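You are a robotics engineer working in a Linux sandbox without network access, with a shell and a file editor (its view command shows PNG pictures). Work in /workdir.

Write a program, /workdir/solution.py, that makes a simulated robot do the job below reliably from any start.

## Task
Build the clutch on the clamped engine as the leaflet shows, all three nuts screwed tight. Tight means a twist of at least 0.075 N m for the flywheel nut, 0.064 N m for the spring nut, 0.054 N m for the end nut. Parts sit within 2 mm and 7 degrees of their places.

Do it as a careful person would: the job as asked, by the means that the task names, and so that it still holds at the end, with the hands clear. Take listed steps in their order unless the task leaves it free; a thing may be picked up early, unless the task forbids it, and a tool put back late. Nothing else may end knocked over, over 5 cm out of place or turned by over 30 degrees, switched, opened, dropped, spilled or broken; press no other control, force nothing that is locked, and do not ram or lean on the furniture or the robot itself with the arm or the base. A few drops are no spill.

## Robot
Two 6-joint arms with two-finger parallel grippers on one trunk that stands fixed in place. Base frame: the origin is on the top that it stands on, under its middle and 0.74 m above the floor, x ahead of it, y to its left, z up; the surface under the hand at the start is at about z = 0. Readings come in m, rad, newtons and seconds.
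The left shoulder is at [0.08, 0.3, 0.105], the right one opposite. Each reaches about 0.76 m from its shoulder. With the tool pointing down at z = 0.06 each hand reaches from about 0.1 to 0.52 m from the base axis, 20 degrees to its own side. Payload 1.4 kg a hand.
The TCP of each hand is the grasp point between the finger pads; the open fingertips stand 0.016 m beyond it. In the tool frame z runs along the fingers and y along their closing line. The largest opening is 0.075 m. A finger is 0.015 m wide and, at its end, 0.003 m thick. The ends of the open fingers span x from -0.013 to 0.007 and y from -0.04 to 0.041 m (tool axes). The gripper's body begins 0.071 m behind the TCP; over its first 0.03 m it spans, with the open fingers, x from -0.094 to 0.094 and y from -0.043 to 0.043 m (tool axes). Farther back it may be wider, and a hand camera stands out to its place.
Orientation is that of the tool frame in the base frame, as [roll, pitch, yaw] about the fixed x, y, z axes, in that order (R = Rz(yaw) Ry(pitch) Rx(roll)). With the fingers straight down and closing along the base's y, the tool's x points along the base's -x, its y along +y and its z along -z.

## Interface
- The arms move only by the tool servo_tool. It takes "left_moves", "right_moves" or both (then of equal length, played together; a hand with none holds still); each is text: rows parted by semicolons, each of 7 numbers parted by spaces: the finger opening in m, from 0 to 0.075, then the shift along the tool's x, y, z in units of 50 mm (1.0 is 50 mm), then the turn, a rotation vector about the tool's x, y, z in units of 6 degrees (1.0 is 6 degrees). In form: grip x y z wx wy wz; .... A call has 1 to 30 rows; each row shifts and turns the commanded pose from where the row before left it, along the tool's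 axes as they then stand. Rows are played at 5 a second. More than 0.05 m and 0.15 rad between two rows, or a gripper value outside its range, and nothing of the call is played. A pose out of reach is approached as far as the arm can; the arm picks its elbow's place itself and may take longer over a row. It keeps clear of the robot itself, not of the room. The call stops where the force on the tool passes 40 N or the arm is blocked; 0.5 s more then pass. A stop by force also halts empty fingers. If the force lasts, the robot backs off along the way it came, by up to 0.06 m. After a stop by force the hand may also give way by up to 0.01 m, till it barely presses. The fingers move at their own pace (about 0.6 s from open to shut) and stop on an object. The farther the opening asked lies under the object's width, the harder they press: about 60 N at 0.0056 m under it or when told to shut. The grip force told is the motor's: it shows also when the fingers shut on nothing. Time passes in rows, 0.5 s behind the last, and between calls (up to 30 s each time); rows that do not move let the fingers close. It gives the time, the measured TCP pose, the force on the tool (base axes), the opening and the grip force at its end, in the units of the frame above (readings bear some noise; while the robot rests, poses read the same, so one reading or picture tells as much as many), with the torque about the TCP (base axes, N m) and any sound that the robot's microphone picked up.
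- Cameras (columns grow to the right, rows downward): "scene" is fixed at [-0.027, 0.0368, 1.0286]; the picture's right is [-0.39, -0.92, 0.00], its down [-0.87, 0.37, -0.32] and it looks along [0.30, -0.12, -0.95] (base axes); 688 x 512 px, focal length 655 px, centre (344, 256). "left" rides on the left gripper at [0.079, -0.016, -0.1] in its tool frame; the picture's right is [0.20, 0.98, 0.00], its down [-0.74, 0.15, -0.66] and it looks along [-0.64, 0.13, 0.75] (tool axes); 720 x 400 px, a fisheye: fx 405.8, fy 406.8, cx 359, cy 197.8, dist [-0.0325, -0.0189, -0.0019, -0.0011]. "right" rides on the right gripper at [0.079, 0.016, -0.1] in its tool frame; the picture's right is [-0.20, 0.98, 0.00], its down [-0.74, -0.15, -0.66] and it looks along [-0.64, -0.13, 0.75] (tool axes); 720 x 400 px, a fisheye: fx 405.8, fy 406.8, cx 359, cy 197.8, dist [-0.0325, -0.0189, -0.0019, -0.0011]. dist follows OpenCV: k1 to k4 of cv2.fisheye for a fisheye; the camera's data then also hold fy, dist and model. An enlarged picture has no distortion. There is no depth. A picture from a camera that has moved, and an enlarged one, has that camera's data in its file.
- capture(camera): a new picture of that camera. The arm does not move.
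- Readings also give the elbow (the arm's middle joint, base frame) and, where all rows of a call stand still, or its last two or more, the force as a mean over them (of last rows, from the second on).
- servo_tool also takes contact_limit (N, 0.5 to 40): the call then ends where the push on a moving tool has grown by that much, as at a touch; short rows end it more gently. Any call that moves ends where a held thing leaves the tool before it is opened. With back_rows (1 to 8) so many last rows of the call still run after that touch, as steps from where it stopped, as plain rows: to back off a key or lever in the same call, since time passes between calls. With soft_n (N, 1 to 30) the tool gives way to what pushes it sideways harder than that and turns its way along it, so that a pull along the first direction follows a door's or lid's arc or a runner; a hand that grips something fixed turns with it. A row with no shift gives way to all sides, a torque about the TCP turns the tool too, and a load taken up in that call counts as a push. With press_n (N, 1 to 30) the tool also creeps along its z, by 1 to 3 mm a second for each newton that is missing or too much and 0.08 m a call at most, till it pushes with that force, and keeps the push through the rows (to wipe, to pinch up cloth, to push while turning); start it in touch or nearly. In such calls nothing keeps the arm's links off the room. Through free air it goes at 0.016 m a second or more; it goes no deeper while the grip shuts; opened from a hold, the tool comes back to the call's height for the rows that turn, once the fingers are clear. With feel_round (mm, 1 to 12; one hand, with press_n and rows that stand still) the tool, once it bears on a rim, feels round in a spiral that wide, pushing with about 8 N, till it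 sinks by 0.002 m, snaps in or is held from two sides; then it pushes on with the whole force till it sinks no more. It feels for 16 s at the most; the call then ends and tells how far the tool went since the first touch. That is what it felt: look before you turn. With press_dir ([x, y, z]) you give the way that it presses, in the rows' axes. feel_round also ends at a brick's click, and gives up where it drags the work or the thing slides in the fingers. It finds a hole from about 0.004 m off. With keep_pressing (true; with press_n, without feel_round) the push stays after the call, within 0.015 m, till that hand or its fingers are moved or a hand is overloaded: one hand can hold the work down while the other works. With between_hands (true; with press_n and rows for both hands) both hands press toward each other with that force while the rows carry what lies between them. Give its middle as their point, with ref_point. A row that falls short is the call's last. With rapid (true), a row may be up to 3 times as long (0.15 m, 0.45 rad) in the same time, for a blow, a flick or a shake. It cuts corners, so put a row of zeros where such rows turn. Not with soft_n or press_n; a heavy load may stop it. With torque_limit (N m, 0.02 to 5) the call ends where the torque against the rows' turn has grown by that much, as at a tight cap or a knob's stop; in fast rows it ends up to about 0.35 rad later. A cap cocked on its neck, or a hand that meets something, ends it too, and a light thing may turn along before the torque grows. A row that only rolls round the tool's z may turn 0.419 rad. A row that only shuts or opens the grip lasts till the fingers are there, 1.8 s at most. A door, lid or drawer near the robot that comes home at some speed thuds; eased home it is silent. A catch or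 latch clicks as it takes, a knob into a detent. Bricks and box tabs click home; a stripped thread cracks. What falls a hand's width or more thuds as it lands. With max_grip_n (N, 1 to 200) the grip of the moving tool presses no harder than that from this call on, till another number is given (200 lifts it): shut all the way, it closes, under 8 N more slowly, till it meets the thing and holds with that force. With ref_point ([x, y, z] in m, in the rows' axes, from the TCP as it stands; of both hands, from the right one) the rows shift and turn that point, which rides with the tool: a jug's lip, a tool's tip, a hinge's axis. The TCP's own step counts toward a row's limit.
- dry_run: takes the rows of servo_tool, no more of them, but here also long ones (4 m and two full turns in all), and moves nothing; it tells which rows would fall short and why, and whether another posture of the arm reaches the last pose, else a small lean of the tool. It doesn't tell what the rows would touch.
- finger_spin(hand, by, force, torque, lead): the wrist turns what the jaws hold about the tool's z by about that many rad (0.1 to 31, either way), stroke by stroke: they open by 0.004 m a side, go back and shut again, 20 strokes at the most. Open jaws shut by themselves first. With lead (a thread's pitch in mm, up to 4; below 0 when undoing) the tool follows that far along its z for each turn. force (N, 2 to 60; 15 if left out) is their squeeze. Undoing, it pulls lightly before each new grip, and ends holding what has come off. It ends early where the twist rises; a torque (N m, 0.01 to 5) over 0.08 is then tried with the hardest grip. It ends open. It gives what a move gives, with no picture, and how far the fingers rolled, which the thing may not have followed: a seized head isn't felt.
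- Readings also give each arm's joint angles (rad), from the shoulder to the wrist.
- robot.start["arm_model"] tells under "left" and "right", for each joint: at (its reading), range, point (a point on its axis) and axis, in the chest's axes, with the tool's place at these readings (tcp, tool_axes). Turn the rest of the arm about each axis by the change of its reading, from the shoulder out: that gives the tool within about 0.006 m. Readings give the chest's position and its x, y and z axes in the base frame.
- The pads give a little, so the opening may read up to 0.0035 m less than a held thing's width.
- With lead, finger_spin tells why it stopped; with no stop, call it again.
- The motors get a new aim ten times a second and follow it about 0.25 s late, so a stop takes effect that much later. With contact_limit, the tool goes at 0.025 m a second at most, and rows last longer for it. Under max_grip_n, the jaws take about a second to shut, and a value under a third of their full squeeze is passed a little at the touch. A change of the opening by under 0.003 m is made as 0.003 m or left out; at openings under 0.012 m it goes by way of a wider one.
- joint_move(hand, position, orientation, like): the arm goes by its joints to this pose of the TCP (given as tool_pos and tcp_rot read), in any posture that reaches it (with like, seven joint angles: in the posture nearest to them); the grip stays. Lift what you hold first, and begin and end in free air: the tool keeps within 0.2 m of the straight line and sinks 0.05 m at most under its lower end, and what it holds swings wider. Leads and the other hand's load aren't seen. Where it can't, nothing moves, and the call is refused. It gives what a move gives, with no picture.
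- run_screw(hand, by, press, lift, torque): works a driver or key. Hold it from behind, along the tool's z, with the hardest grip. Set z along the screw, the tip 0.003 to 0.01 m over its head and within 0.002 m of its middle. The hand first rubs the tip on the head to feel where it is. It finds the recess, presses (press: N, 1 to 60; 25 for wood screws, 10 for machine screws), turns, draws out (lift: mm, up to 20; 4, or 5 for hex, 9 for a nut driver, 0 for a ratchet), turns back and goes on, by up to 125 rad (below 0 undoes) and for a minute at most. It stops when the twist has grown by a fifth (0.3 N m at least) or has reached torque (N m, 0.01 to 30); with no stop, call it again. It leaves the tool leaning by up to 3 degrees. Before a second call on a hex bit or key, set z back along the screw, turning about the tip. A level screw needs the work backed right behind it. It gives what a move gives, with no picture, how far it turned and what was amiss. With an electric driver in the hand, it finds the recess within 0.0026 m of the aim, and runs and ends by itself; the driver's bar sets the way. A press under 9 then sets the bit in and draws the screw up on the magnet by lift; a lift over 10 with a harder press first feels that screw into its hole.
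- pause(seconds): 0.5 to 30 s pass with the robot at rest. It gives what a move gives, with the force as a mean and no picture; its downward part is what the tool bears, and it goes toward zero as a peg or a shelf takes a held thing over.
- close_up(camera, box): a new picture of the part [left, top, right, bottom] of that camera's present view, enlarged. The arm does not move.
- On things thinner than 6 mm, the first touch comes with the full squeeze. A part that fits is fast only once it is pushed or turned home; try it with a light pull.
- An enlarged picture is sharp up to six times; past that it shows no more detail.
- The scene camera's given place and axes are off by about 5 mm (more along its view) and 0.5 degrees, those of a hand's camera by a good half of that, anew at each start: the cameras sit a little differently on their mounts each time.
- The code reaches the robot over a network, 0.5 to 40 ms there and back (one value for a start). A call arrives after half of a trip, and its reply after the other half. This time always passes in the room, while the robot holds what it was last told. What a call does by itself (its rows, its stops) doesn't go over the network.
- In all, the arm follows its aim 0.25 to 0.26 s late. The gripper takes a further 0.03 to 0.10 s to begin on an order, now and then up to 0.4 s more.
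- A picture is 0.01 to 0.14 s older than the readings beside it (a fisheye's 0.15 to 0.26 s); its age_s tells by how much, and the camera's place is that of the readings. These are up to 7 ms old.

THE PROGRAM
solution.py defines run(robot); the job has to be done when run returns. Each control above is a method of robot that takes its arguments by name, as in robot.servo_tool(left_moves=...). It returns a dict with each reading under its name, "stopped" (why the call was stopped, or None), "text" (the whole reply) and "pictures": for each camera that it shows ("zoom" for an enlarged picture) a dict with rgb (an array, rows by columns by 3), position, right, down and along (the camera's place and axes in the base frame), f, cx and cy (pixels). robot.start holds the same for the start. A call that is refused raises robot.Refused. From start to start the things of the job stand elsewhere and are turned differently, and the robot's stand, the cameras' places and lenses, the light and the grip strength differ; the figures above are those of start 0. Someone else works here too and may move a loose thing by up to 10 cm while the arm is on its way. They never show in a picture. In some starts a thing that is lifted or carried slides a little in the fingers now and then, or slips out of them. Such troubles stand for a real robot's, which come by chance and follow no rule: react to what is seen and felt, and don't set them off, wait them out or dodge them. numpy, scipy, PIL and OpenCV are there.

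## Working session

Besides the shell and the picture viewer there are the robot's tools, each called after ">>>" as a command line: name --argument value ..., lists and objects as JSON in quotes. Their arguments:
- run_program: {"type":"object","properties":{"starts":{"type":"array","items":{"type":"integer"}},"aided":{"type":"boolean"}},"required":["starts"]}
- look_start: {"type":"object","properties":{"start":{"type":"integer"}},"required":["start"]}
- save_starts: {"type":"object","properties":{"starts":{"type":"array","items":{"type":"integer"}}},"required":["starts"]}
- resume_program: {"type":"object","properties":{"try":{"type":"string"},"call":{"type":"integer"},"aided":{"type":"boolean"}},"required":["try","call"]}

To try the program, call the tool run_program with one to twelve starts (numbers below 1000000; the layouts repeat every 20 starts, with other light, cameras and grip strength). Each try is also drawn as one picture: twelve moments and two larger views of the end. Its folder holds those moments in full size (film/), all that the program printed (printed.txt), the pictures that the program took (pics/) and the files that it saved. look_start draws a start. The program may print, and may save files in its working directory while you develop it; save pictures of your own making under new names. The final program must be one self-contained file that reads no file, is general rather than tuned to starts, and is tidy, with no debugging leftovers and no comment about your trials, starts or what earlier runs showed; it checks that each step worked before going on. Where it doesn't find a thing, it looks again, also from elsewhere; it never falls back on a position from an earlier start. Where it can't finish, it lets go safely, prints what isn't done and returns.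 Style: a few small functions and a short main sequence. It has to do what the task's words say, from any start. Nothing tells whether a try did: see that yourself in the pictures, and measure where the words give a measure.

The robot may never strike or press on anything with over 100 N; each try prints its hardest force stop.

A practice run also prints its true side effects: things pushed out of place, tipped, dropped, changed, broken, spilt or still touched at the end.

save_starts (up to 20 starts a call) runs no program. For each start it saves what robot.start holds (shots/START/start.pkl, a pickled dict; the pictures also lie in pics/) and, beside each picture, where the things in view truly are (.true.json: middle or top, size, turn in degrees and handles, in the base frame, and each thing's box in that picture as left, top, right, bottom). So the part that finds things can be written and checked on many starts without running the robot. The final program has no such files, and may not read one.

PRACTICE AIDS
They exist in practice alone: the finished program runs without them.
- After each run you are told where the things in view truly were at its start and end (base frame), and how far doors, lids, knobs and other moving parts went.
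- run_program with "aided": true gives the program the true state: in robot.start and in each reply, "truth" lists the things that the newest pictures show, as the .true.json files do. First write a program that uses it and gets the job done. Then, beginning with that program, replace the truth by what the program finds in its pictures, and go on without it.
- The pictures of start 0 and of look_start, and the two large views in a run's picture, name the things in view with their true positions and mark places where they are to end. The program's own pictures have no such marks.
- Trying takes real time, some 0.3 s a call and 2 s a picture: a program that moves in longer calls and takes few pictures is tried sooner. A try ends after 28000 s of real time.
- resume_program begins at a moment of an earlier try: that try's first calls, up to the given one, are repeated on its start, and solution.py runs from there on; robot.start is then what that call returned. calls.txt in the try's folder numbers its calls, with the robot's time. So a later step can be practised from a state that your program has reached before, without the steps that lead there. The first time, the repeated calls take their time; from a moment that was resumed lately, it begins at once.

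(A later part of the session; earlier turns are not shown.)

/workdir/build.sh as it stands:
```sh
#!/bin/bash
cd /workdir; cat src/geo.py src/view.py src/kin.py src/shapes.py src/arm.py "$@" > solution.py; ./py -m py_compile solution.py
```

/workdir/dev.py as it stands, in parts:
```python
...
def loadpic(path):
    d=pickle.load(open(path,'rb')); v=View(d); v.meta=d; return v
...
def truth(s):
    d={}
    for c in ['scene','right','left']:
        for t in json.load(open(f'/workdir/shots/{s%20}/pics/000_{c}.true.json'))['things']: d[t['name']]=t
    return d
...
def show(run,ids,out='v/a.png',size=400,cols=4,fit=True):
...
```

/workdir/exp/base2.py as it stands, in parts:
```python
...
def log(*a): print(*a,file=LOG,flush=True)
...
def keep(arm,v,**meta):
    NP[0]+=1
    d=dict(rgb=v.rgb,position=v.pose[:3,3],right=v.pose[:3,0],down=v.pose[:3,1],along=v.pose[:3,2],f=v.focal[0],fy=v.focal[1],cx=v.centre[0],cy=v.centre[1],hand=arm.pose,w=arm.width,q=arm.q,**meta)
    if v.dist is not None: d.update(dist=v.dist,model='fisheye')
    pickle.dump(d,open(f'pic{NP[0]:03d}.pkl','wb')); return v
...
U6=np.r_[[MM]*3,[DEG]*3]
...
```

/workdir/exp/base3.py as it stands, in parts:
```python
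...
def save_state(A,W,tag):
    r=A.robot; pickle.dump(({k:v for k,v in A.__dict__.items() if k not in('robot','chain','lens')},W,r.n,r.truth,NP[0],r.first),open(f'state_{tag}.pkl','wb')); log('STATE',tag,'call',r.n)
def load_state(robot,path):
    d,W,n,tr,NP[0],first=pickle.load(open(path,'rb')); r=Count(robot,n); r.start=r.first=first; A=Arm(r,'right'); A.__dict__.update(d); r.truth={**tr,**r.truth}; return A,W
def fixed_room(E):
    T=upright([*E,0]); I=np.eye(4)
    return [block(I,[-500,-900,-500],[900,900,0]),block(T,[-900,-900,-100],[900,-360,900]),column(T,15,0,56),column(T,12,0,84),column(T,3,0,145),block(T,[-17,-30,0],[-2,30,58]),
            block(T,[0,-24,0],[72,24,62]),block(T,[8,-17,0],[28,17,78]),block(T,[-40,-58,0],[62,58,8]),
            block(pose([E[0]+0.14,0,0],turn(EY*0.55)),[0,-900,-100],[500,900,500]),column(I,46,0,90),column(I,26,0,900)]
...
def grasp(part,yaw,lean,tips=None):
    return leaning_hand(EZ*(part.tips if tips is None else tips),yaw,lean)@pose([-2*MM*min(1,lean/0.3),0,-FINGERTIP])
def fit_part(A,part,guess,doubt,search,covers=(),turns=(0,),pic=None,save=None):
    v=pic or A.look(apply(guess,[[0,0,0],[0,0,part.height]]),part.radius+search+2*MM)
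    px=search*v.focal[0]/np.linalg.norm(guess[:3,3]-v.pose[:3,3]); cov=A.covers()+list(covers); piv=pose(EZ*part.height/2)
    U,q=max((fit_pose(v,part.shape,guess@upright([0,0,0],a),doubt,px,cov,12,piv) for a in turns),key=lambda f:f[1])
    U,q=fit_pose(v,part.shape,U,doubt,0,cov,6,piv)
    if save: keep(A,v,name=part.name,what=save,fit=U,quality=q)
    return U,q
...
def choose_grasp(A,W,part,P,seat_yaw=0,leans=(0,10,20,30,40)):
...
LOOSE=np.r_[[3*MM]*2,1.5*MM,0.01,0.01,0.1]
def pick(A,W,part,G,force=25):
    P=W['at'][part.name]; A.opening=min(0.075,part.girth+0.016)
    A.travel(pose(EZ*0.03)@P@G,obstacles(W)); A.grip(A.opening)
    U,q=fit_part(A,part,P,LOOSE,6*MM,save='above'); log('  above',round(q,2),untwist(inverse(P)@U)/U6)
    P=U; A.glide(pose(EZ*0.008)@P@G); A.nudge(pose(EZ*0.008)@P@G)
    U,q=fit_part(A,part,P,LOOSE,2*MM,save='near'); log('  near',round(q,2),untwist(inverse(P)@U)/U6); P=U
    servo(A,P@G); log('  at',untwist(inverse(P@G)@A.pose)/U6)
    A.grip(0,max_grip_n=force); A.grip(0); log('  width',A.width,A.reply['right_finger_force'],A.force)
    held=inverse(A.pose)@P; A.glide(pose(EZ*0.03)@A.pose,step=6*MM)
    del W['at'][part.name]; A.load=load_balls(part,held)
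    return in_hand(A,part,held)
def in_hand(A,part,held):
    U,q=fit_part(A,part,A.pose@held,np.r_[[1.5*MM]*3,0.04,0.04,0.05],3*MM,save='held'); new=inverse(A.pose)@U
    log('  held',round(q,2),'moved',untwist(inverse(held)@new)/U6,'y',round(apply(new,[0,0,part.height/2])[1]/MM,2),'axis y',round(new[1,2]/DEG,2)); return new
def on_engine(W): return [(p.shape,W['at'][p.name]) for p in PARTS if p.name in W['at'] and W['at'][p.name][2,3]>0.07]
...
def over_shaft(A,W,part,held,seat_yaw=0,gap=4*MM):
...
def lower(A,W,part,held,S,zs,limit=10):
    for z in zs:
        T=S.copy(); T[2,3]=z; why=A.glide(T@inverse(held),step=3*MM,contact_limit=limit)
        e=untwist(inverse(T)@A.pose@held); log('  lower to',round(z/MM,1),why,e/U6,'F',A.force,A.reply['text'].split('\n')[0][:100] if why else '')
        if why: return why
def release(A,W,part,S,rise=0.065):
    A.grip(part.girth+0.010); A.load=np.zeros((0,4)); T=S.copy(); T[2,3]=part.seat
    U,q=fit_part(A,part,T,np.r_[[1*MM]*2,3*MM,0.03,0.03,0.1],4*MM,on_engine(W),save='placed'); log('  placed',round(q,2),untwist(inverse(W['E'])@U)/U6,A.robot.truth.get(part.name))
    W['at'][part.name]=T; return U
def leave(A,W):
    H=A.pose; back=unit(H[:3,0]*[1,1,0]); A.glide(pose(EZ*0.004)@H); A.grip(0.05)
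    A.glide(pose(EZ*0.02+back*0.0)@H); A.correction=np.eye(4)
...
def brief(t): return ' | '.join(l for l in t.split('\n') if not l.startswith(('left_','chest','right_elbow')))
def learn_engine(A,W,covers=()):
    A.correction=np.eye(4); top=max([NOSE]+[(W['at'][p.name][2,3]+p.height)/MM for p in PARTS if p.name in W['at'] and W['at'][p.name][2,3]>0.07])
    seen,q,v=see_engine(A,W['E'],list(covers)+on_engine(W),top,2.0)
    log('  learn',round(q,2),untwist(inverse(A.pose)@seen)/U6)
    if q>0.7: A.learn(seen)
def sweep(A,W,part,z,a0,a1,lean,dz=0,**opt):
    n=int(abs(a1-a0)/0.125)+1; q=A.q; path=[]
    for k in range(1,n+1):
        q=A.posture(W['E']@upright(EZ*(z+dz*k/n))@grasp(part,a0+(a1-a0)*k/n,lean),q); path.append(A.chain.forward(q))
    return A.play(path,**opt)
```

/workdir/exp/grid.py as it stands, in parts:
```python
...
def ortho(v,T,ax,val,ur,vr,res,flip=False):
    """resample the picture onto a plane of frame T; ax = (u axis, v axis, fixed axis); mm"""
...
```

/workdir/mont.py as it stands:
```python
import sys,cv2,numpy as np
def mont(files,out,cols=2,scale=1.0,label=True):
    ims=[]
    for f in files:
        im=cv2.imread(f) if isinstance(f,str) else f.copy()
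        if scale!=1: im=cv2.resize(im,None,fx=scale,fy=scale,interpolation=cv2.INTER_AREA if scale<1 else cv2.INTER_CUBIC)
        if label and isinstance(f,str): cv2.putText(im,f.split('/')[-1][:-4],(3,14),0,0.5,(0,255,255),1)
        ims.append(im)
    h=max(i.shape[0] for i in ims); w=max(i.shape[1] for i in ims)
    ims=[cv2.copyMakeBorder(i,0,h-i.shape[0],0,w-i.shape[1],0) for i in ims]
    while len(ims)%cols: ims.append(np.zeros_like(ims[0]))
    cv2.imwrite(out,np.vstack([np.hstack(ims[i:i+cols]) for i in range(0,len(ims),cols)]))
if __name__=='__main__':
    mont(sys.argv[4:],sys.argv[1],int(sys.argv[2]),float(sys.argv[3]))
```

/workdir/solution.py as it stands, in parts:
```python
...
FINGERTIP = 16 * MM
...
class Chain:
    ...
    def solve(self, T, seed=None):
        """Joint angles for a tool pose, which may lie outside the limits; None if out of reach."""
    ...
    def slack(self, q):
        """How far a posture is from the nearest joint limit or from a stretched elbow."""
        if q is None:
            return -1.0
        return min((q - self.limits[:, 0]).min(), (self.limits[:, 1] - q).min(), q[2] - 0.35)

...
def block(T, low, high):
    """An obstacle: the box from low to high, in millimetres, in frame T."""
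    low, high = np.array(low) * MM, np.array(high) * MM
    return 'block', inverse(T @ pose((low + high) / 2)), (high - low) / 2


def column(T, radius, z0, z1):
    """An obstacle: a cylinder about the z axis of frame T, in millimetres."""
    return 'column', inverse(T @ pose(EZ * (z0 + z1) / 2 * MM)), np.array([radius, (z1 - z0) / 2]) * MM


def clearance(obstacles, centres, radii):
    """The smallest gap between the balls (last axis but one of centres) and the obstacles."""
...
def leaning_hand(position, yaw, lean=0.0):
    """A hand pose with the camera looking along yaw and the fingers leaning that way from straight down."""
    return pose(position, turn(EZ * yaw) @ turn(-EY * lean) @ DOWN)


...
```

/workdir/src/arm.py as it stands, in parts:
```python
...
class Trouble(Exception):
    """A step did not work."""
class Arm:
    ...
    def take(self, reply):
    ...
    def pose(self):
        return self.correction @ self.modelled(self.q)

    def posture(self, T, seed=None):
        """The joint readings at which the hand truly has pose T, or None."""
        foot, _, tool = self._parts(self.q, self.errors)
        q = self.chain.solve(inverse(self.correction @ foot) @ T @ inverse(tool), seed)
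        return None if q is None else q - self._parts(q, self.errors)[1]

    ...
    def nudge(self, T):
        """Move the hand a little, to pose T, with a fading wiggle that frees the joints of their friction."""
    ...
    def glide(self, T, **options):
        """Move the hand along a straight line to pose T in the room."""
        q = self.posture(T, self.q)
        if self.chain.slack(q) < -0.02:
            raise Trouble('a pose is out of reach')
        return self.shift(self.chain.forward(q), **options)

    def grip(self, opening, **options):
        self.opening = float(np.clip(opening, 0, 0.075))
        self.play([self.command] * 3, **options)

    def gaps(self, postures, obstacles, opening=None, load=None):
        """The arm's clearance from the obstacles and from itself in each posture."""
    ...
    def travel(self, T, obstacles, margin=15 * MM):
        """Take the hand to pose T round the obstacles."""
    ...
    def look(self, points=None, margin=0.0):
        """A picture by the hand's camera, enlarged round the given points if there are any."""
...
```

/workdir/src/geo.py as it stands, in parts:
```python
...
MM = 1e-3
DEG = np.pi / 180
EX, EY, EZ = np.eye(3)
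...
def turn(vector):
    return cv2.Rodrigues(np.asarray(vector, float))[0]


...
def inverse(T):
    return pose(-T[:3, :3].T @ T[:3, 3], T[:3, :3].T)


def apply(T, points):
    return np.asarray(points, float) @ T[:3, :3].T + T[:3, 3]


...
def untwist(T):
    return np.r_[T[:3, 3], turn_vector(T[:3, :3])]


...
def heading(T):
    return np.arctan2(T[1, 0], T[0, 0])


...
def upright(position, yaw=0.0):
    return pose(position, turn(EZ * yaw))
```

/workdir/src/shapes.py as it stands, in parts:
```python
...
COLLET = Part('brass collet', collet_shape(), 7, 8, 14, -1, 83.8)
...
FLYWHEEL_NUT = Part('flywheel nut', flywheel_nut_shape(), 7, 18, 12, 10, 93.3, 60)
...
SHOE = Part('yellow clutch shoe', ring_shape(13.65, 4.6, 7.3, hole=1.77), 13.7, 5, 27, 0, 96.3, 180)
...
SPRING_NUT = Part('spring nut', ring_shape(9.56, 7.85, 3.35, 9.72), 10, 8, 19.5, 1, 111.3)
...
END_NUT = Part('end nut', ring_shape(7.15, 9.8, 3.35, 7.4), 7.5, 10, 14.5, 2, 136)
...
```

```bash
cd /workdir && cat $(ls -d runs/* | tail -1)/log.txt | cut -c1-300
```

```text
  learn 0.82 [ 0.68  0.73 -0.16 -0.2   0.01  0.01]
  learn 0.82 [ 0.74 -0.09  0.13  0.02  0.05 -0.05]
  learn 0.76 [ 1.43 -0.05  0.06 -0.06 -0.08 -0.02]
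0 None 0.0189 end err [-0.84 -0.2   0.01 -0.08 -0.29 -0.46] [-0.09, -0.09, 0.07] [6.8 3.9 2.2] | fit 0.7 [ -1.11   1.35 116.87] 85.0 [0.118, 0.126] -112.0
1 None 0.0194 end err [-1.17  0.02  0.86 -0.08 -0.69 -0.7 ] [-0.08, 0.0, 0.03] [3.5 2.1 1.7] | fit 0.68 [ -1.06   1.28 116.78] -114.0 [0.117, 0.125] -112.0
2 None 0.0189 end err [ 0.32 -0.25  0.01 -0.02 -0.41 -0.7 ] [-0.07, 0.02, 0.04] [4.  1.3 3.8] | fit 0.69 [ -1.21   1.55 116.14] 48.0 [0.117, 0.125] -112.0
3 None 0.019 end err [-0.99 -0.14  0.76  0.21 -0.41 -0.59] [-0.04, -0.13, 0.09] [0.7 0.4 0. ] | fit 0.7 [ -1.02   1.65 115.7 ] -148.0 [0.116, 0.124] -112.0
4 None 0.019 end err [-0.89  0.13  0.34  0.22 -0.52 -0.99] [0.0, -0.17, 0.05] [1.6 0.1 0.6] | fit 0.68 [ -0.77   1.63 115.45] 12.0 [0.116, 0.124] -112.0
5 None 0.0189 end err [-0.84  0.02  0.19  0.1  -0.29 -0.75] [-0.09, 0.0, 0.07] [5.8 4.1 1.8] | fit 0.68 [ -1.45   1.37 114.9 ] 172.0 [0.116, 0.124] -112.0
6 None 0.019 end err [-0.44 -0.24  0.6  -0.07 -0.4  -0.81] [-0.05, -0.09, 0.08] [-3.6 -0.5 -3. ] | fit 0.73 [ -0.91   1.84 114.48] -28.0 [0.115, 0.123] -112.0
7 None 0.0189 end err [-1.23 -0.05  0.13 -0.17 -0.11 -0.86] [-0.02, -0.1, 0.06] [2.4 1.1 2.6] | fit 0.74 [ -1.91   2.01 114.08] 132.0 [0.115, 0.123] -112.0
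8 None 0.0192 end err [ 0.1  -0.05  1.63  0.03 -0.18 -0.46] [-0.03, -0.03, 0.05] [-2.2 -0.3  0. ] | fit 0.69 [ -1.14   1.65 113.91] -67.0 [0.114, 0.122] -112.0
9 None 0.0189 end err [-0.75 -0.05  0.4  -0.07 -0.4  -0.87] [-0.09, -0.01, 0.03] [4.2 0.7 2.7] | fit 0.67 [ -0.78   1.54 113.68] 95.0 [0.114, 0.122] -112.0
10 None 0.019 end err [ 0.39 -0.12  0.22  0.1   0.02 -1.89] [-0.04, -0.06, 0.12] [2.9 0.9 1.5] | fit 0.76 [ -1.07   1.67 112.95] -75.0 [0.113, 0.121] -112.0
11 None 0.0189 end err [ 0.63 -0.34  0.31  0.01 -0.28 -1.5 ] [0.03, -0.09, 0.2] [0.6 0.  1.7] | fit 0.74 [ -0.79   1.65 112.46] -75.0 [0.113, 0.121] -112.0
12 None 0.0189 end err [-0.14 -0.23  0.71  0.02 -0.16 -1.49] [0.05, -0.06, 0.15] [2.7 1.2 1.5] | fit 0.74 [ -1.31   2.1  112.74] -75.0 [0.113, 0.121] -112.0
13 None 0.0189 end err [ 0.09  0.06  0.22  0.19  0.01 -1.38] [0.02, -0.09, 0.17] [1.6 1.3 1.5] | fit 0.76 [ -1.01   1.53 112.69] -75.0 [0.113, 0.121] -112.0
14 None 0.0189 end err [ 0.48 -0.21  0.27 -0.28 -0.11 -1.14] [-0.01, -0.09, 0.06] [-4.3 -0.4 -1.9] | fit 0.76 [ -1.     1.66 113.07] -75.0 [0.113, 0.121] -112.0
15 None 0.0189 end err [ 0.26 -0.17 -0.17 -0.15 -0.27 -1.49] [-0.09, 0.08, 0.15] [5.6 2.5 2. ] | fit 0.75 [ -1.38   1.27 112.76] -75.0 [0.113, 0.121] -112.0
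16 None 0.0189 end err [ 0.49  0.03  0.2   0.07 -0.28 -1.38] [0.01, -0.11, 0.16] [2.3 0.9 0.9] | fit 0.74 [ -0.94   1.57 112.73] -75.0 [0.113, 0.121] -112.0
17 None 0.0189 end err [ 0.94 -0.32  0.02  0.06 -0.29 -1.27] [-0.07, -0.04, 0.17] [3.8 1.1 2.1] | fit 0.76 [ -0.61   1.98 112.8 ] -75.0 [0.113, 0.121] -112.0
```

```bash
cd /workdir && cat > exp/e11.py <<'EOF'
def run(robot):
    A,W=load_state(robot,'/workdir/runs/015_start0/state_ready.pkl'); part=SPRING_NUT; A.take(robot.start); A.command=A.reading; A.opening=0.03
    az=np.arctan2(W['E'][1,3]+0.3,W['E'][0,3]-0.06); z=0.113; a0=az+1.75; A.correction=np.eye(4); U=W['E']@upright(EZ*z)
    sweep(A,W,part,z,a0,az+0.6,0); a0=az+0.6
    for F in (0,5,10,15,25,40,60,200):
        A.nudge(W['E']@upright(EZ*z)@grasp(part,a0,0))
        if F: A.grip(0,max_grip_n=F); A.grip(0)
        w=A.width; ff=A.reply['right_finger_force']; out=[]; a=a0
        for k in range(8):
            sweep(A,W,part,z,a,a-0.15,0); a-=0.15; r=A.reply
            out.append((r['right_torque'][2],(A.chain.solve(A.command,A.q)-A.q)[5]/DEG))
            if 'sound' in r['text'] or 'crack' in r['text']: log(brief(r['text']))
        A.grip(0.030); sweep(A,W,part,z,a,a0,0); A.look(); t=A.robot.truth[part.name]; out=np.array(out)
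        log(F,ff,w,'tz',out[:,0],out[2:,0].mean().round(3),'lag',out[2:,1].mean().round(2),t['yaw'],t['foot_top_z'],A.robot.truth['blue flywheel']['yaw'])
EOF
./build.sh exp/base2.py exp/base3.py exp/e11.py
```

```text
(no output)
```

>>> resume_program --try "016_start0" --call 269 --aided true

```text
start 0: the program ran to its end; ended at 664 s after 111 calls; force stops 0; side effects: none; picture: runs/017_start0/film.png
truly, at the start (base frame, m): brass collet middle [0.295, 0.071, 0.021], turned -65.0 degrees; blue flywheel middle [0.413, -0.06, 0.008], turned -106.0 degrees; pressure plate middle [0.295, 0.019, 0.019], turned 10.0 degrees; yellow clutch shoe middle [0.186, -0.234, 0.02], turned 26.0 degrees; clutch spring middle [0.256, 0.089, 0.005], turned -136.0 degrees; two-speed clutch bell middle [0.191, 0.039, 0.021], turned 110.0 degrees; large pinion middle [0.285, -0.249, 0.021], turned 126.0 degrees; small pinion middle [0.395, 0.019, 0.021], turned 160.0 degrees; flywheel nut middle [0.349, -0.423, 0.007], turned 171.0 degrees; spring nut middle [0.235, -0.241, 0.021], turned -99.0 degrees; end nut middle [0.345, 0.071, 0.022], turned -90.0 degrees; short coil spring middle [0.379, 0.238, 0.032], turned 120.0 degrees; thin spring collar middle [0.379, 0.288, 0.013], turned -90.0 degrees; thick spring collar middle [0.427, 0.288, 0.016], turned -90.0 degrees; long coil spring middle [0.427, 0.238, 0.034], turned -20.0 degrees; spring cup middle [0.379, 0.338, 0.015], turned -90.0 degrees
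truly, at the end (base frame, m): brass collet middle [0.335, -0.13, 0.088], turned -90.0 degrees; blue flywheel middle [0.336, -0.129, 0.094], turned -112.0 degrees; pressure plate middle [0.295, 0.019, 0.019], turned 10.0 degrees; yellow clutch shoe middle [0.186, -0.234, 0.02], turned 26.0 degrees; clutch spring middle [0.256, 0.089, 0.005], turned -136.0 degrees; two-speed clutch bell middle [0.191, 0.039, 0.021], turned 110.0 degrees; large pinion middle [0.285, -0.249, 0.021], turned 126.0 degrees; small pinion middle [0.395, 0.019, 0.021], turned 160.0 degrees; spring nut middle [0.335, -0.13, 0.117], turned -75.0 degrees; end nut middle [0.345, 0.071, 0.022], turned -90.0 degrees; short coil spring middle [0.379, 0.238, 0.032], turned 120.0 degrees; thin spring collar middle [0.379, 0.288, 0.013], turned -90.0 degrees; thick spring collar middle [0.427, 0.288, 0.016], turned -90.0 degrees; long coil spring middle [0.427, 0.238, 0.034], turned -20.0 degrees; spring cup middle [0.379, 0.338, 0.015], turned -90.0 degrees; spring cup middle [0.427, 0.338, 0.015], turned -90.0 degrees
```

```bash
cd /workdir && cat $(ls -d runs/* | tail -1)/log.txt | cut -c1-500
```

```text
0 0.0 0.0302 tz [0.04 0.07 0.09 0.03 0.03 0.06 0.05 0.01] 0.045 lag 0.3 -75.0 [0.113, 0.121] -112.0
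5 7.4 0.0194 tz [0.11 0.1  0.12 0.09 0.13 0.07 0.14 0.14] 0.115 lag 0.89 -75.0 [0.113, 0.121] -112.0
10 6.9 0.0194 tz [0.04 0.13 0.09 0.1  0.13 0.09 0.08 0.16] 0.108 lag 1.07 -75.0 [0.113, 0.121] -112.0
15 16.5 0.019 tz [0.14 0.15 0.11 0.14 0.13 0.14 0.12 0.15] 0.132 lag 1.04 -75.0 [0.113, 0.121] -112.0
25 21.1 0.0189 tz [0.19 0.17 0.21 0.19 0.23 0.13 0.18 0.12] 0.177 lag 1.36 -75.0 [0.113, 0.121] -112.0
40 35.8 0.0189 tz [0.24 0.19 0.22 0.17 0.26 0.27 0.22 0.32] 0.243 lag 1.88 -75.0 [0.113, 0.121] -112.0
60 59.8 0.0186 tz [0.3  0.25 0.41 0.41 0.37 0.46 0.25 0.36] 0.377 lag 2.66 -75.0 [0.113, 0.121] -112.0
200 59.8 0.0186 tz [0.4  0.24 0.42 0.39 0.4  0.46 0.13 0.37] 0.362 lag 2.81 -75.0 [0.113, 0.121] -112.0
```

```bash
cd /workdir && grep -l "board" shots/*/pics/*.true.json | head -3; ./py - <<'EOF'
from dev import *
seen=set()
for s in range(20):
    t=truth(s)
    for n in t:
        if 'board' in n and n not in seen or ('parts board' in n): print(s,{k:t[n][k] for k in t[n] if k!='box'}); seen.add(n)
ims=[]
for run,i,a,b in (('009_start12',10,'brass collet','end nut'),('009_start12',26,'yellow clutch shoe','spring nut'),('009_start7',5,'brass collet','end nut'),('009_start7',17,'yellow clutch shoe','spring nut')):
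    from exp.grid import ortho
    v=loadpic(f'runs/{run}/pic{i:03d}.pkl'); t=v.meta['truth']; pa,pb=[np.array(t[n]['centre']) for n in (a,b)]; d=pb-pa
    T=upright([pb[0]+0.002,pb[1]-0.0065,0],np.arctan2(d[1],d[0])); ims.append(ortho(v,T,(0,1,2),9,(-100,100),(-100,80),0.4))
mont(ims,'v/a.png',2)
EOF
```

```text
shots/16/pics/000_left.true.json
shots/16/pics/000_right.true.json
shots/16/pics/000_scene.true.json
16 {'name': 'spring board', 'centre': [0.355, 0.238, 0.011], 'size': [0.15, 0.2, 0.021], 'yaw': -90.0, 'tilt': 0, 'foot_top_z': [0.0, 0.021]}
18 {'name': 'clutch parts board', 'centre': [0.353, -0.263, 0.012], 'size': [0.11, 0.156, 0.024], 'yaw': -79.0, 'tilt': 0, 'foot_top_z': [0.0, 0.024]}
```

View /workdir/v/a.png

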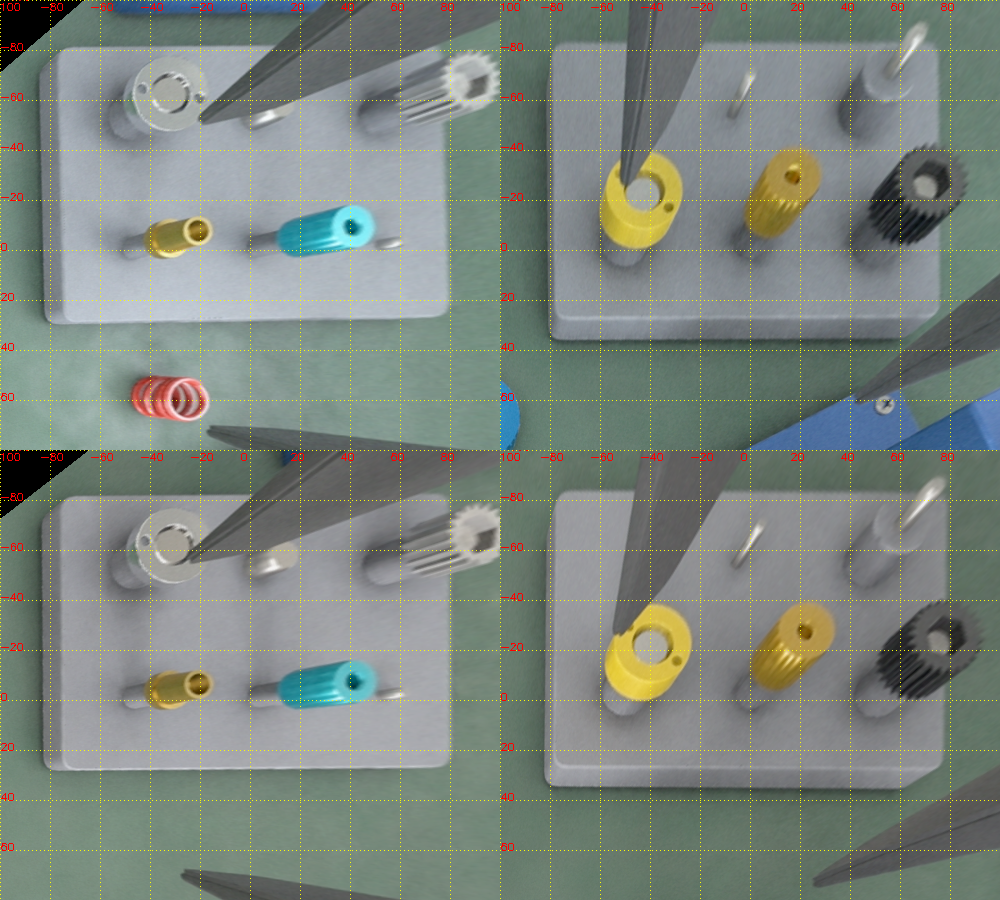

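```bash
cd /workdir && cat >> exp/base3.py <<'EOF'
def add_trays(W):
    W['trays']=[]
    for a,b in ((COLLET,END_NUT),(SHOE,SPRING_NUT)):
        d=W['at'][b.name][:3,3]-W['at'][a.name][:3,3] if W['at'][a.name][2,3]<0.05 else EX
        W['trays'].append(upright([*W['at'][b.name][:2,3],0],np.arctan2(d[1],d[0]))@pose([0,-0.026,0]))
_obst=obstacles
def obstacles(W,but=None,high=False):
    o=_obst(W,but,high)
    for T in W.get('trays',[]):
        o.append(block(T,[-78,-55,0],[78,55,9]))
        for x in(-50,0,50):
            for y in(-26,26):
                P=T@pose([x*MM,y*MM,0])
                if but is None or but.name not in W['at'] or np.linalg.norm((P-W['at'][but.name])[:2,3])>0.008: o.append(column(P,6,0,24))
    return o
def side_grasp(P,lean):
    u=P[2,:3]; yaw=np.arctan2(u[1],u[0])+(np.pi if lean>0 else 0); room=lean-np.sign(lean)*94*DEG
    return leaning_hand(EZ*10*MM,yaw,lean)@pose([-2*MM*np.clip(room/0.4,-1,1),0,-FINGERTIP+2*MM])
def fit_lying(A,c,headings,save='lying'):
    part=FLYWHEEL_NUT; v=A.look(c,0.02)
    best=max((fit_part(A,part,pose(c,turn(EZ*y)@turn(EY*94*DEG)@turn(EZ*r))@pose([0,0,-0.009]),np.r_[[2*MM]*3,0.12,0.12,0.2],5*MM,pic=v) for y in headings for r in (0,30*DEG)),key=lambda f:f[1])
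    keep(A,v,name=part.name,what=save,fit=best[0],quality=best[1]); return best
def free_spots(W):
    g=np.array([[x,y,0.02] for x in np.arange(0.15,0.42,0.015) for y in np.arange(-0.45,0.1,0.015)])
    c=clearance(obstacles(W,FLYWHEEL_NUT)[1:],g[:,None]*[1,1,0.2],np.zeros(1)); r=np.hypot(g[:,0]-0.06,g[:,1]+0.3)
    s=np.minimum(c,0.06)-0.1*np.abs(r-0.3); out=[]
    for i in np.argsort(-s):
        if c[i]>0.03 and all(np.linalg.norm(g[i]-o)>0.04 for o in out): out.append(g[i])
    return [o*[1,1,0] for o in out[:8]]
def reachable(A,H,obs,opening,need=3*MM):
    qs=[A.posture(pose(EZ*z)@H) for z in (0,0.03)]; sl=min(A.chain.slack(q) for q in qs)
    if sl<0.08: return False
    none=np.zeros((0,4)); 
    return A.gaps(qs,obs[1:],opening=opening,load=none).min()>2*MM and A.gaps(qs,[block(np.eye(4),[-900,-900,-100],[900,900,0])],opening=opening,load=none).min()>-0.5*MM
def stand_pose(spot,yaw,G):
    lean=np.arctan2(np.hypot(*G[:2,2]),-G[2,2]); side=1 if G[2,0]<0 else -1; most=47*DEG if side>0 else 35*DEG
    tilt=max(lean-most,0); R=turn(EZ*yaw)@turn(G[:3,1]*tilt*-side*-1)
    if (R@G[:3,2])[2]>(G[:3,2])[2]+1e-6: R=turn(EZ*yaw)@turn(G[:3,1]*tilt*-side)
    return pose(spot+EZ*7*MM*np.sin(tilt),R),tilt
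def stand_nut(A,W):
    part=FLYWHEEL_NUT; P=W['at'][part.name]; obs=obstacles(W,part)
    for room in (-32,44,-28,40):
        lean=room*DEG+(94*DEG if room<0 else -94*DEG); G=side_grasp(P,lean)
        if reachable(A,P@G,obs,0.028): break
    else: raise Trouble('no direct')
    log('stand with',room); held=pick(A,W,part,G,15); G=inverse(held)
    for spot in free_spots(W):
        az=np.arctan2(spot[1]+0.3,spot[0]-0.06); opts=[]
        for yaw in np.arange(0,2*np.pi,15*DEG):
            S,tilt=stand_pose(spot,yaw,G)
            if reachable(A,S@G,obstacles(W),0.028): opts.append((-A.chain.slack(A.posture(S@G)),yaw))
        if opts: break
    S,tilt=stand_pose(spot,min(opts)[1],G); log('spot',spot,'tilt',tilt/DEG)
    A.travel(pose(EZ*0.025)@S@G,obstacles(W)); in_hand(A,part,held); A.glide(pose(EZ*0.004)@S@G); A.nudge(pose(EZ*0.003)@S@G); A.glide(pose(-EZ*0.004)@S@G,step=2*MM,rest=2)
    log('down',untwist(inverse(S)@A.pose@held)/U6,A.force); in_hand(A,part,held); A.grip(0.028); A.load=np.zeros((0,4)); A.command=A.reading
    A.glide(pose(EZ*0.03)@A.pose)
    U,q=fit_part(A,part,upright(spot),LOOSE,8*MM,turns=np.arange(4)*15*DEG,save='stood'); log('stood',q,untwist(U)/U6,A.robot.truth[part.name]); W['at'][part.name]=upright([*U[:2,3],0],heading(U))
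EOF
cat > exp/e12.py <<'EOF'
def run(robot):
    A,W=load_state(robot,'/workdir/runs/013_start0/state_flywheel.pkl'); add_trays(W)
    part=FLYWHEEL_NUT; c=np.array(A.robot.truth[part.name]['centre'])
    A.travel(leaning_hand(c+[-0.02,0.01,0.045],-0.4,0.1),obstacles(W))
    P,q=fit_lying(A,c,np.arange(12)*30*DEG); log('lying',q,P[:3,3]*1000,P[:3,2]); W['at'][part.name]=P
    stand_nut(A,W); save_state(A,W,'stood')
    G=choose_grasp(A,W,part,W['at'][part.name]); held=pick(A,W,part,G)
    S,held=over_shaft(A,W,part,held)
    lower(A,W,part,held,S,[0.142,0.135,0.12,0.11,0.1,0.095])
    release(A,W,part,S); save_state(A,W,'fnut')
EOF
./build.sh exp/base2.py exp/base3.py exp/e12.py
```

```text
(no output)
```

>>> resume_program --try "013_start0" --call 81 --aided true

```text
start 0: the program crashed; ended at 119 s after 2 calls; force stops 0; side effects: none; picture: runs/018_start0/film.png
truly, at the start (base frame, m): brass collet middle [0.295, 0.071, 0.021], turned -65.0 degrees; blue flywheel middle [0.413, -0.06, 0.008], turned -106.0 degrees; pressure plate middle [0.295, 0.019, 0.019], turned 10.0 degrees; yellow clutch shoe middle [0.186, -0.234, 0.02], turned 26.0 degrees; clutch spring middle [0.256, 0.089, 0.005], turned -136.0 degrees; two-speed clutch bell middle [0.191, 0.039, 0.021], turned 110.0 degrees; large pinion middle [0.285, -0.249, 0.021], turned 126.0 degrees; small pinion middle [0.395, 0.019, 0.021], turned 160.0 degrees; flywheel nut middle [0.349, -0.423, 0.007], turned 171.0 degrees; spring nut middle [0.235, -0.241, 0.021], turned -99.0 degrees; end nut middle [0.345, 0.071, 0.022], turned -90.0 degrees; short coil spring middle [0.379, 0.238, 0.032], turned 120.0 degrees; thin spring collar middle [0.379, 0.288, 0.013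], turned -90.0 degrees; thick spring collar middle [0.427, 0.288, 0.016], turned -90.0 degrees; long coil spring middle [0.427, 0.238, 0.034], turned -20.0 degrees; spring cup middle [0.379, 0.338, 0.015], turned -90.0 degrees
truly, at the end (base frame, m): blue flywheel middle [0.336, -0.129, 0.094], turned -112.0 degrees; pressure plate middle [0.295, 0.019, 0.019], turned 10.0 degrees; yellow clutch shoe middle [0.186, -0.234, 0.02], turned 26.0 degrees; clutch spring middle [0.256, 0.089, 0.005], turned -136.0 degrees; two-speed clutch bell middle [0.191, 0.039, 0.021], turned 110.0 degrees; large pinion middle [0.285, -0.249, 0.021], turned 126.0 degrees; small pinion middle [0.395, 0.019, 0.021], turned 160.0 degrees; flywheel nut middle [0.349, -0.423, 0.007], turned 171.0 degrees; spring nut middle [0.235, -0.241, 0.021], turned -99.0 degrees; end nut middle [0.345, 0.071, 0.022], turned -90.0 degrees; short coil spring middle [0.379, 0.238, 0.032], turned 120.0 degrees; thin spring collar middle [0.379, 0.288, 0.013], turned -90.0 degrees; thick spring collar middle [0.427, 0.288, 0.016], turned -90.0 degrees; long coil spring middle [0.427, 0.238, 0.034], turned -20.0 degrees; spring cup middle [0.379, 0.338, 0.015], turned -90.0 degrees; spring cup middle [0.427, 0.338, 0.015], turned -90.0 degrees
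Traceback (most recent call last):
  File "solution.py", line 1023, in run
    stand_nut(A,W); save_state(A,W,'stood')
    ~~~~~~~~~^^^^^
  File "solution.py", line 1005, in stand_nut
    else: raise Trouble('no direct')
          ^^^^^^^^^^^^^^^^^^^^^^^^^^
<run_path>.Trouble: no direct
```

```bash
cd /workdir && cat $(ls -d runs/* | tail -1)/log.txt | cut -c1-300; ./py -c "
from dev import *
show('018',None,size=320,cols=5)"
```

```text
lying 0.6005504727363586 [ 352.29 -419.58    6.62] [-0.42 -0.91 -0.03]
```

View /workdir/v/a.png

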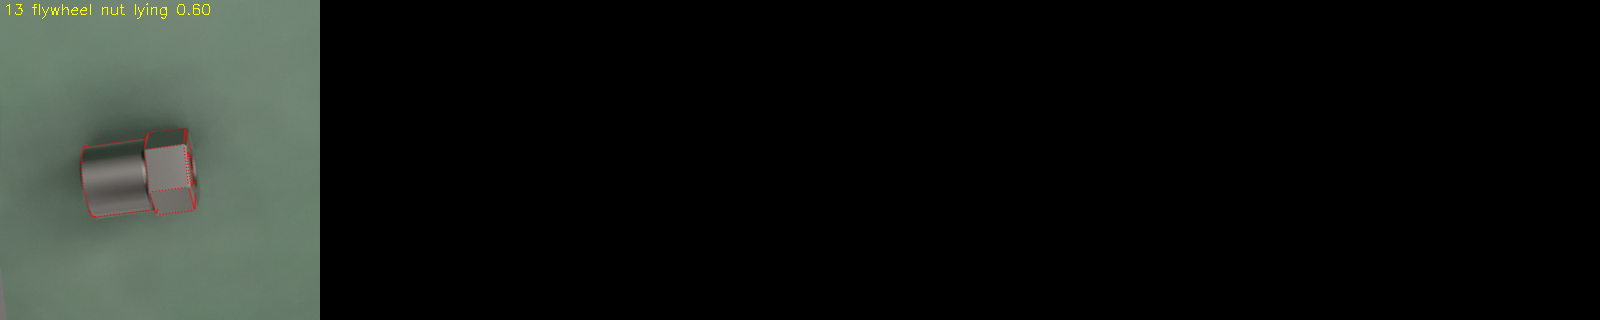

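```bash
cd /workdir && ./py - <<'EOF'
s=open('exp/base3.py').read()
a=s.index("def stand_nut"); b=s.index("    log('stand with'")
s=s[:a]+'''def side_grasps(A,P,obs,rooms):
    for room,side in rooms:
        G=side_grasp(P,(room+side*94)*DEG)
        if reachable(A,P@G,obs,0.028): yield room,G
STEEP=[(-32,1),(44,-1),(-28,1),(40,-1)]
def stand_nut(A,W):
    part=FLYWHEEL_NUT; P=W['at'][part.name]; obs=obstacles(W,part)
    if not list(side_grasps(A,P,obs,STEEP)):
        room,G=next(side_grasps(A,P,obs,[(r,s) for r in (0,10,-10,20,-20,30) for s in(1,-1)])); log('move with',room)
        held=pick(A,W,part,G,15); G=inverse(held); best=None
        for spot in free_spots(W):
            for yaw in np.arange(0,2*np.pi,15*DEG):
                S=upright(spot,yaw)@pose(-apply(P,[0,0,0.009])+EZ*0.0064)@P
                if reachable(A,S@G,obstacles(W),0.028):
                    for r,G2 in side_grasps(A,S,obstacles(W),STEEP[:2]):
                        sl=min(A.chain.slack(A.posture(S@g)) for g in (G,G2))
                        if best is None or sl>best[0]: best=(sl,S)
            if best and best[0]>0.25: break
        S=best[1]; log('lay at',best[0],S[:3,3],S[:3,2]); put(A,W,part,held,S)
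        P,q=fit_lying(A,apply(S,[0,0,0.009]),np.arctan2(S[1,2],S[0,2])+np.array([-0.3,0,0.3])); log('lying',q,P[:3,3]*1000,P[:3,2]); W['at'][part.name]=P
    room,G=next(side_grasps(A,P,obstacles(W,part),STEEP))
'''+s[b:]
a=s.index("    A.travel(pose(EZ*0.025)@S@G"); b=s.index("    U,q=fit_part(A,part,upright(spot)")
s=s[:a]+"    put(A,W,part,held,S)\n"+s[b:]+'''def put(A,W,part,held,S):
    G=inverse(held); A.travel(pose(EZ*0.025)@S@G,obstacles(W)); in_hand(A,part,held); A.glide(pose(EZ*0.004)@S@G); A.nudge(pose(EZ*0.003)@S@G); A.glide(pose(-EZ*0.003)@S@G,step=2*MM,rest=2)
    log('down',untwist(inverse(S)@A.pose@held)/U6,A.force); in_hand(A,part,held); A.glide(S@G); A.grip(0.028); A.load=np.zeros((0,4)); A.command=A.reading
    A.glide(pose(EZ*0.03)@A.pose)
'''
s=s.replace("P=W['at'][part.name]; A.opening=min(0.075,part.girth+0.016)","P=W['at'][part.name]; A.opening=min(0.075,part.girth+0.016); LOOSE=np.r_[[3*MM]*2,1.5*MM,0.01,0.01,0.1] if P[2,2]>0.9 else np.r_[[2*MM]*3,0.06,0.06,0.02]")
open('exp/base3.py','w').write(s)
EOF
./build.sh exp/base2.py exp/base3.py exp/e12.py
```

```text
(no output)
```

>>> resume_program --try "013_start0" --call 81 --aided true

```text
start 0: the program ran to its end; ended at 205 s after 63 calls; force stops 0; side effects: none; picture: runs/019_start0/film.png
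truly, at the start (base frame, m): brass collet middle [0.295, 0.071, 0.021], turned -65.0 degrees; blue flywheel middle [0.413, -0.06, 0.008], turned -106.0 degrees; pressure plate middle [0.295, 0.019, 0.019], turned 10.0 degrees; yellow clutch shoe middle [0.186, -0.234, 0.02], turned 26.0 degrees; clutch spring middle [0.256, 0.089, 0.005], turned -136.0 degrees; two-speed clutch bell middle [0.191, 0.039, 0.021], turned 110.0 degrees; large pinion middle [0.285, -0.249, 0.021], turned 126.0 degrees; small pinion middle [0.395, 0.019, 0.021], turned 160.0 degrees; flywheel nut middle [0.349, -0.423, 0.007], turned 171.0 degrees; spring nut middle [0.235, -0.241, 0.021], turned -99.0 degrees; end nut middle [0.345, 0.071, 0.022], turned -90.0 degrees; short coil spring middle [0.379, 0.238, 0.032], turned 120.0 degrees; thin spring collar middle [0.379, 0.288, 0.013], turned -90.0 degrees; thick spring collar middle [0.427, 0.288, 0.016], turned -90.0 degrees; long coil spring middle [0.427, 0.238, 0.034], turned -20.0 degrees; spring cup middle [0.379, 0.338, 0.015], turned -90.0 degrees
truly, at the end (base frame, m): blue flywheel middle [0.336, -0.129, 0.094], turned -112.0 degrees; pressure plate middle [0.295, 0.019, 0.019], turned 10.0 degrees; yellow clutch shoe middle [0.186, -0.234, 0.02], turned 26.0 degrees; clutch spring middle [0.256, 0.089, 0.005], turned -136.0 degrees; two-speed clutch bell middle [0.191, 0.039, 0.021], turned 110.0 degrees; large pinion middle [0.285, -0.249, 0.021], turned 126.0 degrees; small pinion middle [0.395, 0.019, 0.021], turned 160.0 degrees; flywheel nut middle [0.335, -0.13, 0.103], turned 111.0 degrees; spring nut middle [0.235, -0.241, 0.021], turned -99.0 degrees; end nut middle [0.345, 0.071, 0.022], turned -90.0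 degrees; short coil spring middle [0.379, 0.238, 0.032], turned 120.0 degrees; thin spring collar middle [0.379, 0.288, 0.013], turned -90.0 degrees; thick spring collar middle [0.427, 0.288, 0.016], turned -90.0 degrees; long coil spring middle [0.427, 0.238, 0.034], turned -20.0 degrees; spring cup middle [0.379, 0.338, 0.015], turned -90.0 degrees; spring cup middle [0.427, 0.338, 0.015], turned -90.0 degrees
```

```bash
cd /workdir && cat $(ls -d runs/* | tail -1)/log.txt | cut -c1-300; ./py -c "
from dev import *
show('019',None,size=300,cols=5)"
```

```text
lying 0.3835054636001587 [ 341.71 -432.85   10.26] [ 0.45  0.89 -0.03]
stand with -32
  above 0.46 [ 2.86 -1.09  2.42 -4.7  -3.42  3.26]
  near 0.28 [ 1.2  -0.25 -1.27 -1.99  0.88 -2.39]
  at [ 0.15 -0.1  -0.56  0.33 -0.16 -0.03]
  width 0.0129 16.5 [0.57 0.07 0.19]
  held 0.41 moved [-1.23 -0.2  -0.05  2.13  0.08 -4.02] y 0.63 axis y -2.25
spot [ 0.34 -0.39  0.  ] tilt 15.161441121375713
  held 0.76 moved [-2.03  0.13  0.13 -0.26 -2.84  0.6 ] y 0.99 axis y -1.77
down [ 0.12  1.57  1.88  0.14 -0.27  0.33] [1.07 0.97 3.41]
  held 0.72 moved [ 0.63 -0.11  0.29 -0.47 -2.87  0.82] y 0.57 axis y -1.56
stood 0.5121044516563416 [ 346.33 -389.84    4.99    0.28    0.09   31.97] {'name': 'flywheel nut', 'centre': [0.348, -0.389, 0.009], 'size': [0.014, 0.014, 0.018], 'yaw': 82.0, 'tilt': 180, 'foot_top_z': [0.0, 0.018]}
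STATE stood call 108
flywheel nut grasp yaw/lean 315.0 20.0
  above 0.4 [ 0.58 -3.21  0.2   0.2   0.47  2.51]
  near 0.36 [ 0.2  -0.17  0.1  -0.59  0.17  6.94]
  at [ 0.49 -0.06  0.11  0.05  0.14 -0.06]
  width 0.0127 23.2 [-1.4   0.86 -0.09]
  held 0.44 moved [ 0.11  0.08  0.42  0.05 -0.33  3.46] y 0.0 axis y -0.18
  held 0.4 moved [-0.73  1.32  1.51 -0.98 -1.   -0.14] y 0.31 axis y -0.27
  engine 0.91 [-0.05 -0.4   0.17 -0.04  0.3   0.11]
  off [-2.06  0.89  1.39 -0.56 -0.86 -0.44]
  engine 0.91 [-0.13  0.78 -0.08  0.    0.05 -0.06]
  off [ 0.41  0.91  0.45 -0.36 -0.15 -0.  ]
  engine 0.94 [ 0.46  0.81 -0.07 -0.   -0.23 -0.13]
  off [ 0.84  1.41 -0.52 -0.14 -0.13  0.17]
  engine 0.9 [-0.34 -0.06 -0.04  0.    0.17  0.03]
  off [-0.38 -0.61 -0.42  0.11  0.29  0.2 ]
  engine 0.9 [ 0.09 -0.28  0.33  0.02 -0.02 -0.  ]
  off [ 0.02 -0.47 -0.39  0.13  0.13 -0.04]
  lower to 142.0 None [ 0.49 -0.98 -0.03 -0.04 -0.02 -0.03] F [2.3 0.9 1.8] 
  lower to 135.0 None [ 0.4  -0.98  0.55 -0.11 -0.1   0.08] F [1.9 0.7 0.5] 
  lower to 120.0 None [-0.2  -0.64  1.4  -0.17 -0.29  0.01] F [2.8 3.4 1.6] 
  lower to 110.0 None [ 0.   -0.56  1.69 -0.08 -0.22  0.12] F [0.7 1.7 1. ] 
  lower to 100.0 None [-0.15 -0.34  1.79 -0.1  -0.22 -0.11] F [ 1.1 -0.2  0.9] 
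  lower to 95.0 None [-0.04  0.03  1.89 -0.1  -0.22 -0.11] F [1.  0.1 0.2] 
  placed 0.41 [ 0.43 -0.19 93.57 -1.42 -0.62 82.03] {'name': 'flywheel nut', 'centre': [0.335, -0.13, 0.103], 'size': [0.014, 0.014, 0.018], 'yaw': 111.0, 'tilt': 180, 'foot_top_z': [0.094, 0.112]}
STATE fnut call 144
```

View /workdir/v/a.png

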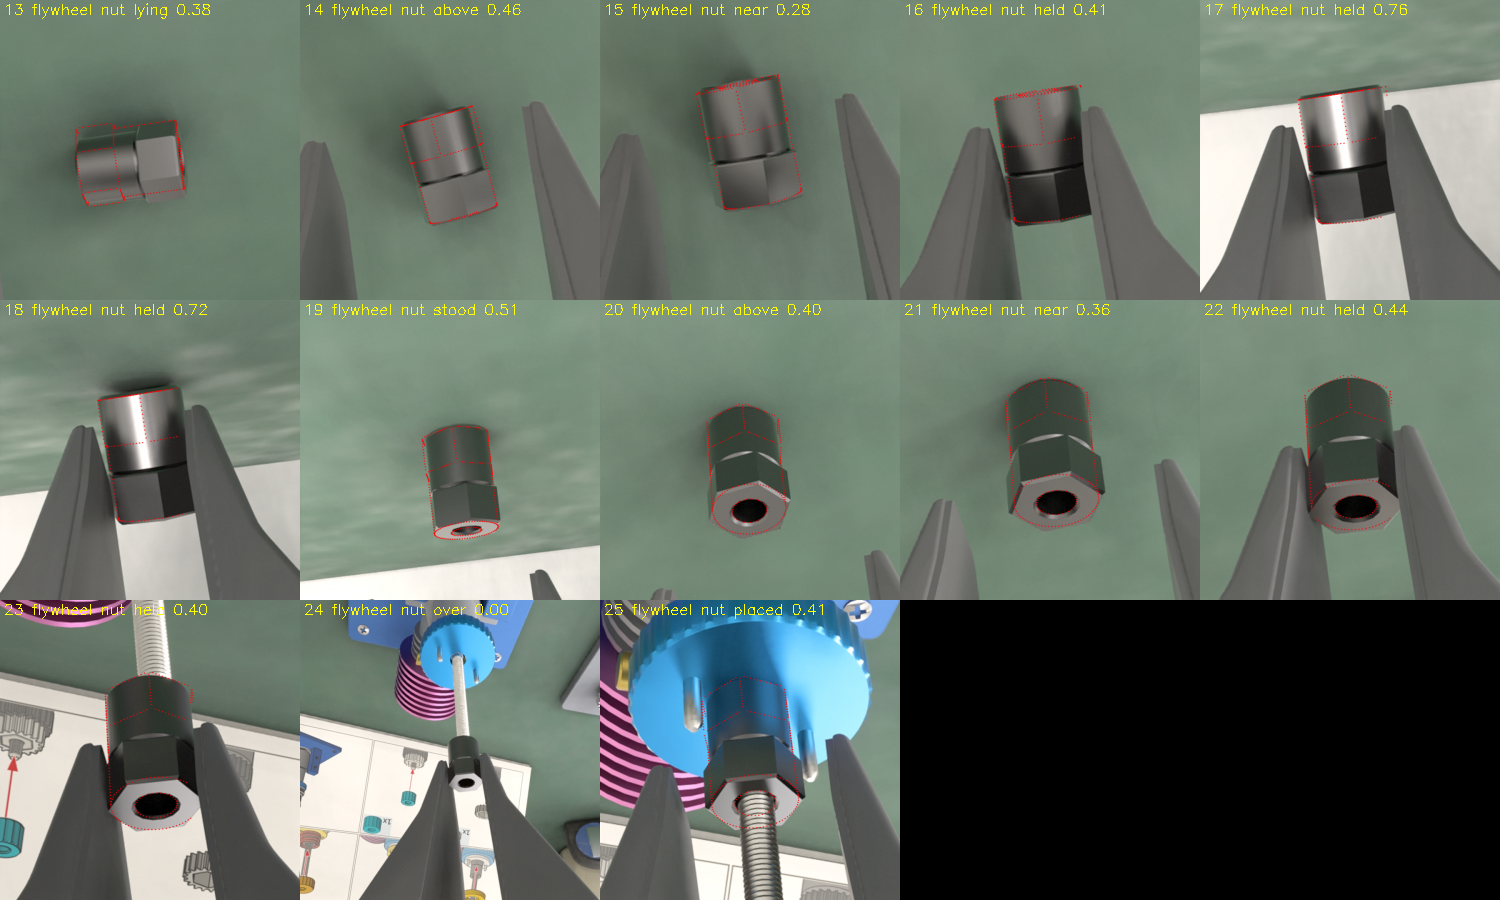

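```bash
cd /workdir && cat >> exp/base3.py <<'EOF'
def screw(A,W,part,z,n,force=20,lean=0,span=1.7):
    az=np.arctan2(W['E'][1,3]+0.3,W['E'][0,3]-0.06); a0,a1=az+span,az-span; A.correction=np.eye(4); op=part.girth+0.010
    A.opening=op; A.travel(W['E']@upright(EZ*(z+0.004))@grasp(part,a0,lean),fixed_room(W['E'][:2,3]),2*MM); A.nudge(W['E']@upright(EZ*z)@grasp(part,a0,lean)); learn_engine(A,W)
    U=W['E']@upright(EZ*z); last=None
    for k in range(n):
        A.nudge(W['E']@upright(EZ*z)@grasp(part,a0,lean)); A.grip(0,max_grip_n=force); A.grip(0); w=A.width
        why=sweep(A,W,part,z,a0,a1,lean,-0.0005); e=untwist(inverse(W['E']@upright(EZ*z)@grasp(part,a1,lean))@A.pose)/U6; tq=A.reply['right_torque'][2]; snd=[l for l in A.reply['text'].split('\n') if 'sound' in l or 'heard' in l]
        A.grip(op); sweep(A,W,part,z,a1,a0,lean)
        U,q=fit_part(A,part,U,np.r_[[1*MM]*2,1*MM,0.01,0.01,0.1],3*MM,on_engine(W),save='screw' if k%5==0 else None); t=A.robot.truth[part.name]; l=untwist(inverse(W['E'])@U)/U6
        log(k,why,w,'lag',e[5].round(2),'tz',tq,snd,'| fit',round(q,2),l[:3],t['yaw'],t['foot_top_z'],'fly',A.robot.truth['blue flywheel']['yaw']); z=t['foot_top_z'][0]
        if last is not None and abs(t['yaw']-last)<3: break
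        last=t['yaw']
    W['at'][part.name]=W['E']@upright(EZ*z,t['yaw']*DEG)
EOF
cat > exp/e12.py <<'EOF'
def run(robot):
    A,W=load_state(robot,'/workdir/runs/013_start0/state_flywheel.pkl'); add_trays(W)
    part=FLYWHEEL_NUT; c=np.array(A.robot.truth[part.name]['centre'])
    A.travel(leaning_hand(c+[-0.02,0.01,0.045],-0.4,0.1),obstacles(W))
    P,q=fit_lying(A,c,np.array([-125,-115,-105])*DEG); log('lying',q,P[:3,3]*1000,P[:3,2]); W['at'][part.name]=P
    stand_nut(A,W); save_state(A,W,'stood')
    G=choose_grasp(A,W,part,W['at'][part.name]); held=pick(A,W,part,G)
    S,held=over_shaft(A,W,part,held)
    lower(A,W,part,held,S,[0.142,0.12,0.1,0.095])
    U=release(A,W,part,S); del W['at'][part.name]; save_state(A,W,'fnut')
    screw(A,W,part,A.robot.truth[part.name]['foot_top_z'][0],20,40); leave(A,W); save_state(A,W,'fnut_tight')
EOF
./build.sh exp/base2.py exp/base3.py exp/e12.py
```

```text
(no output)
```

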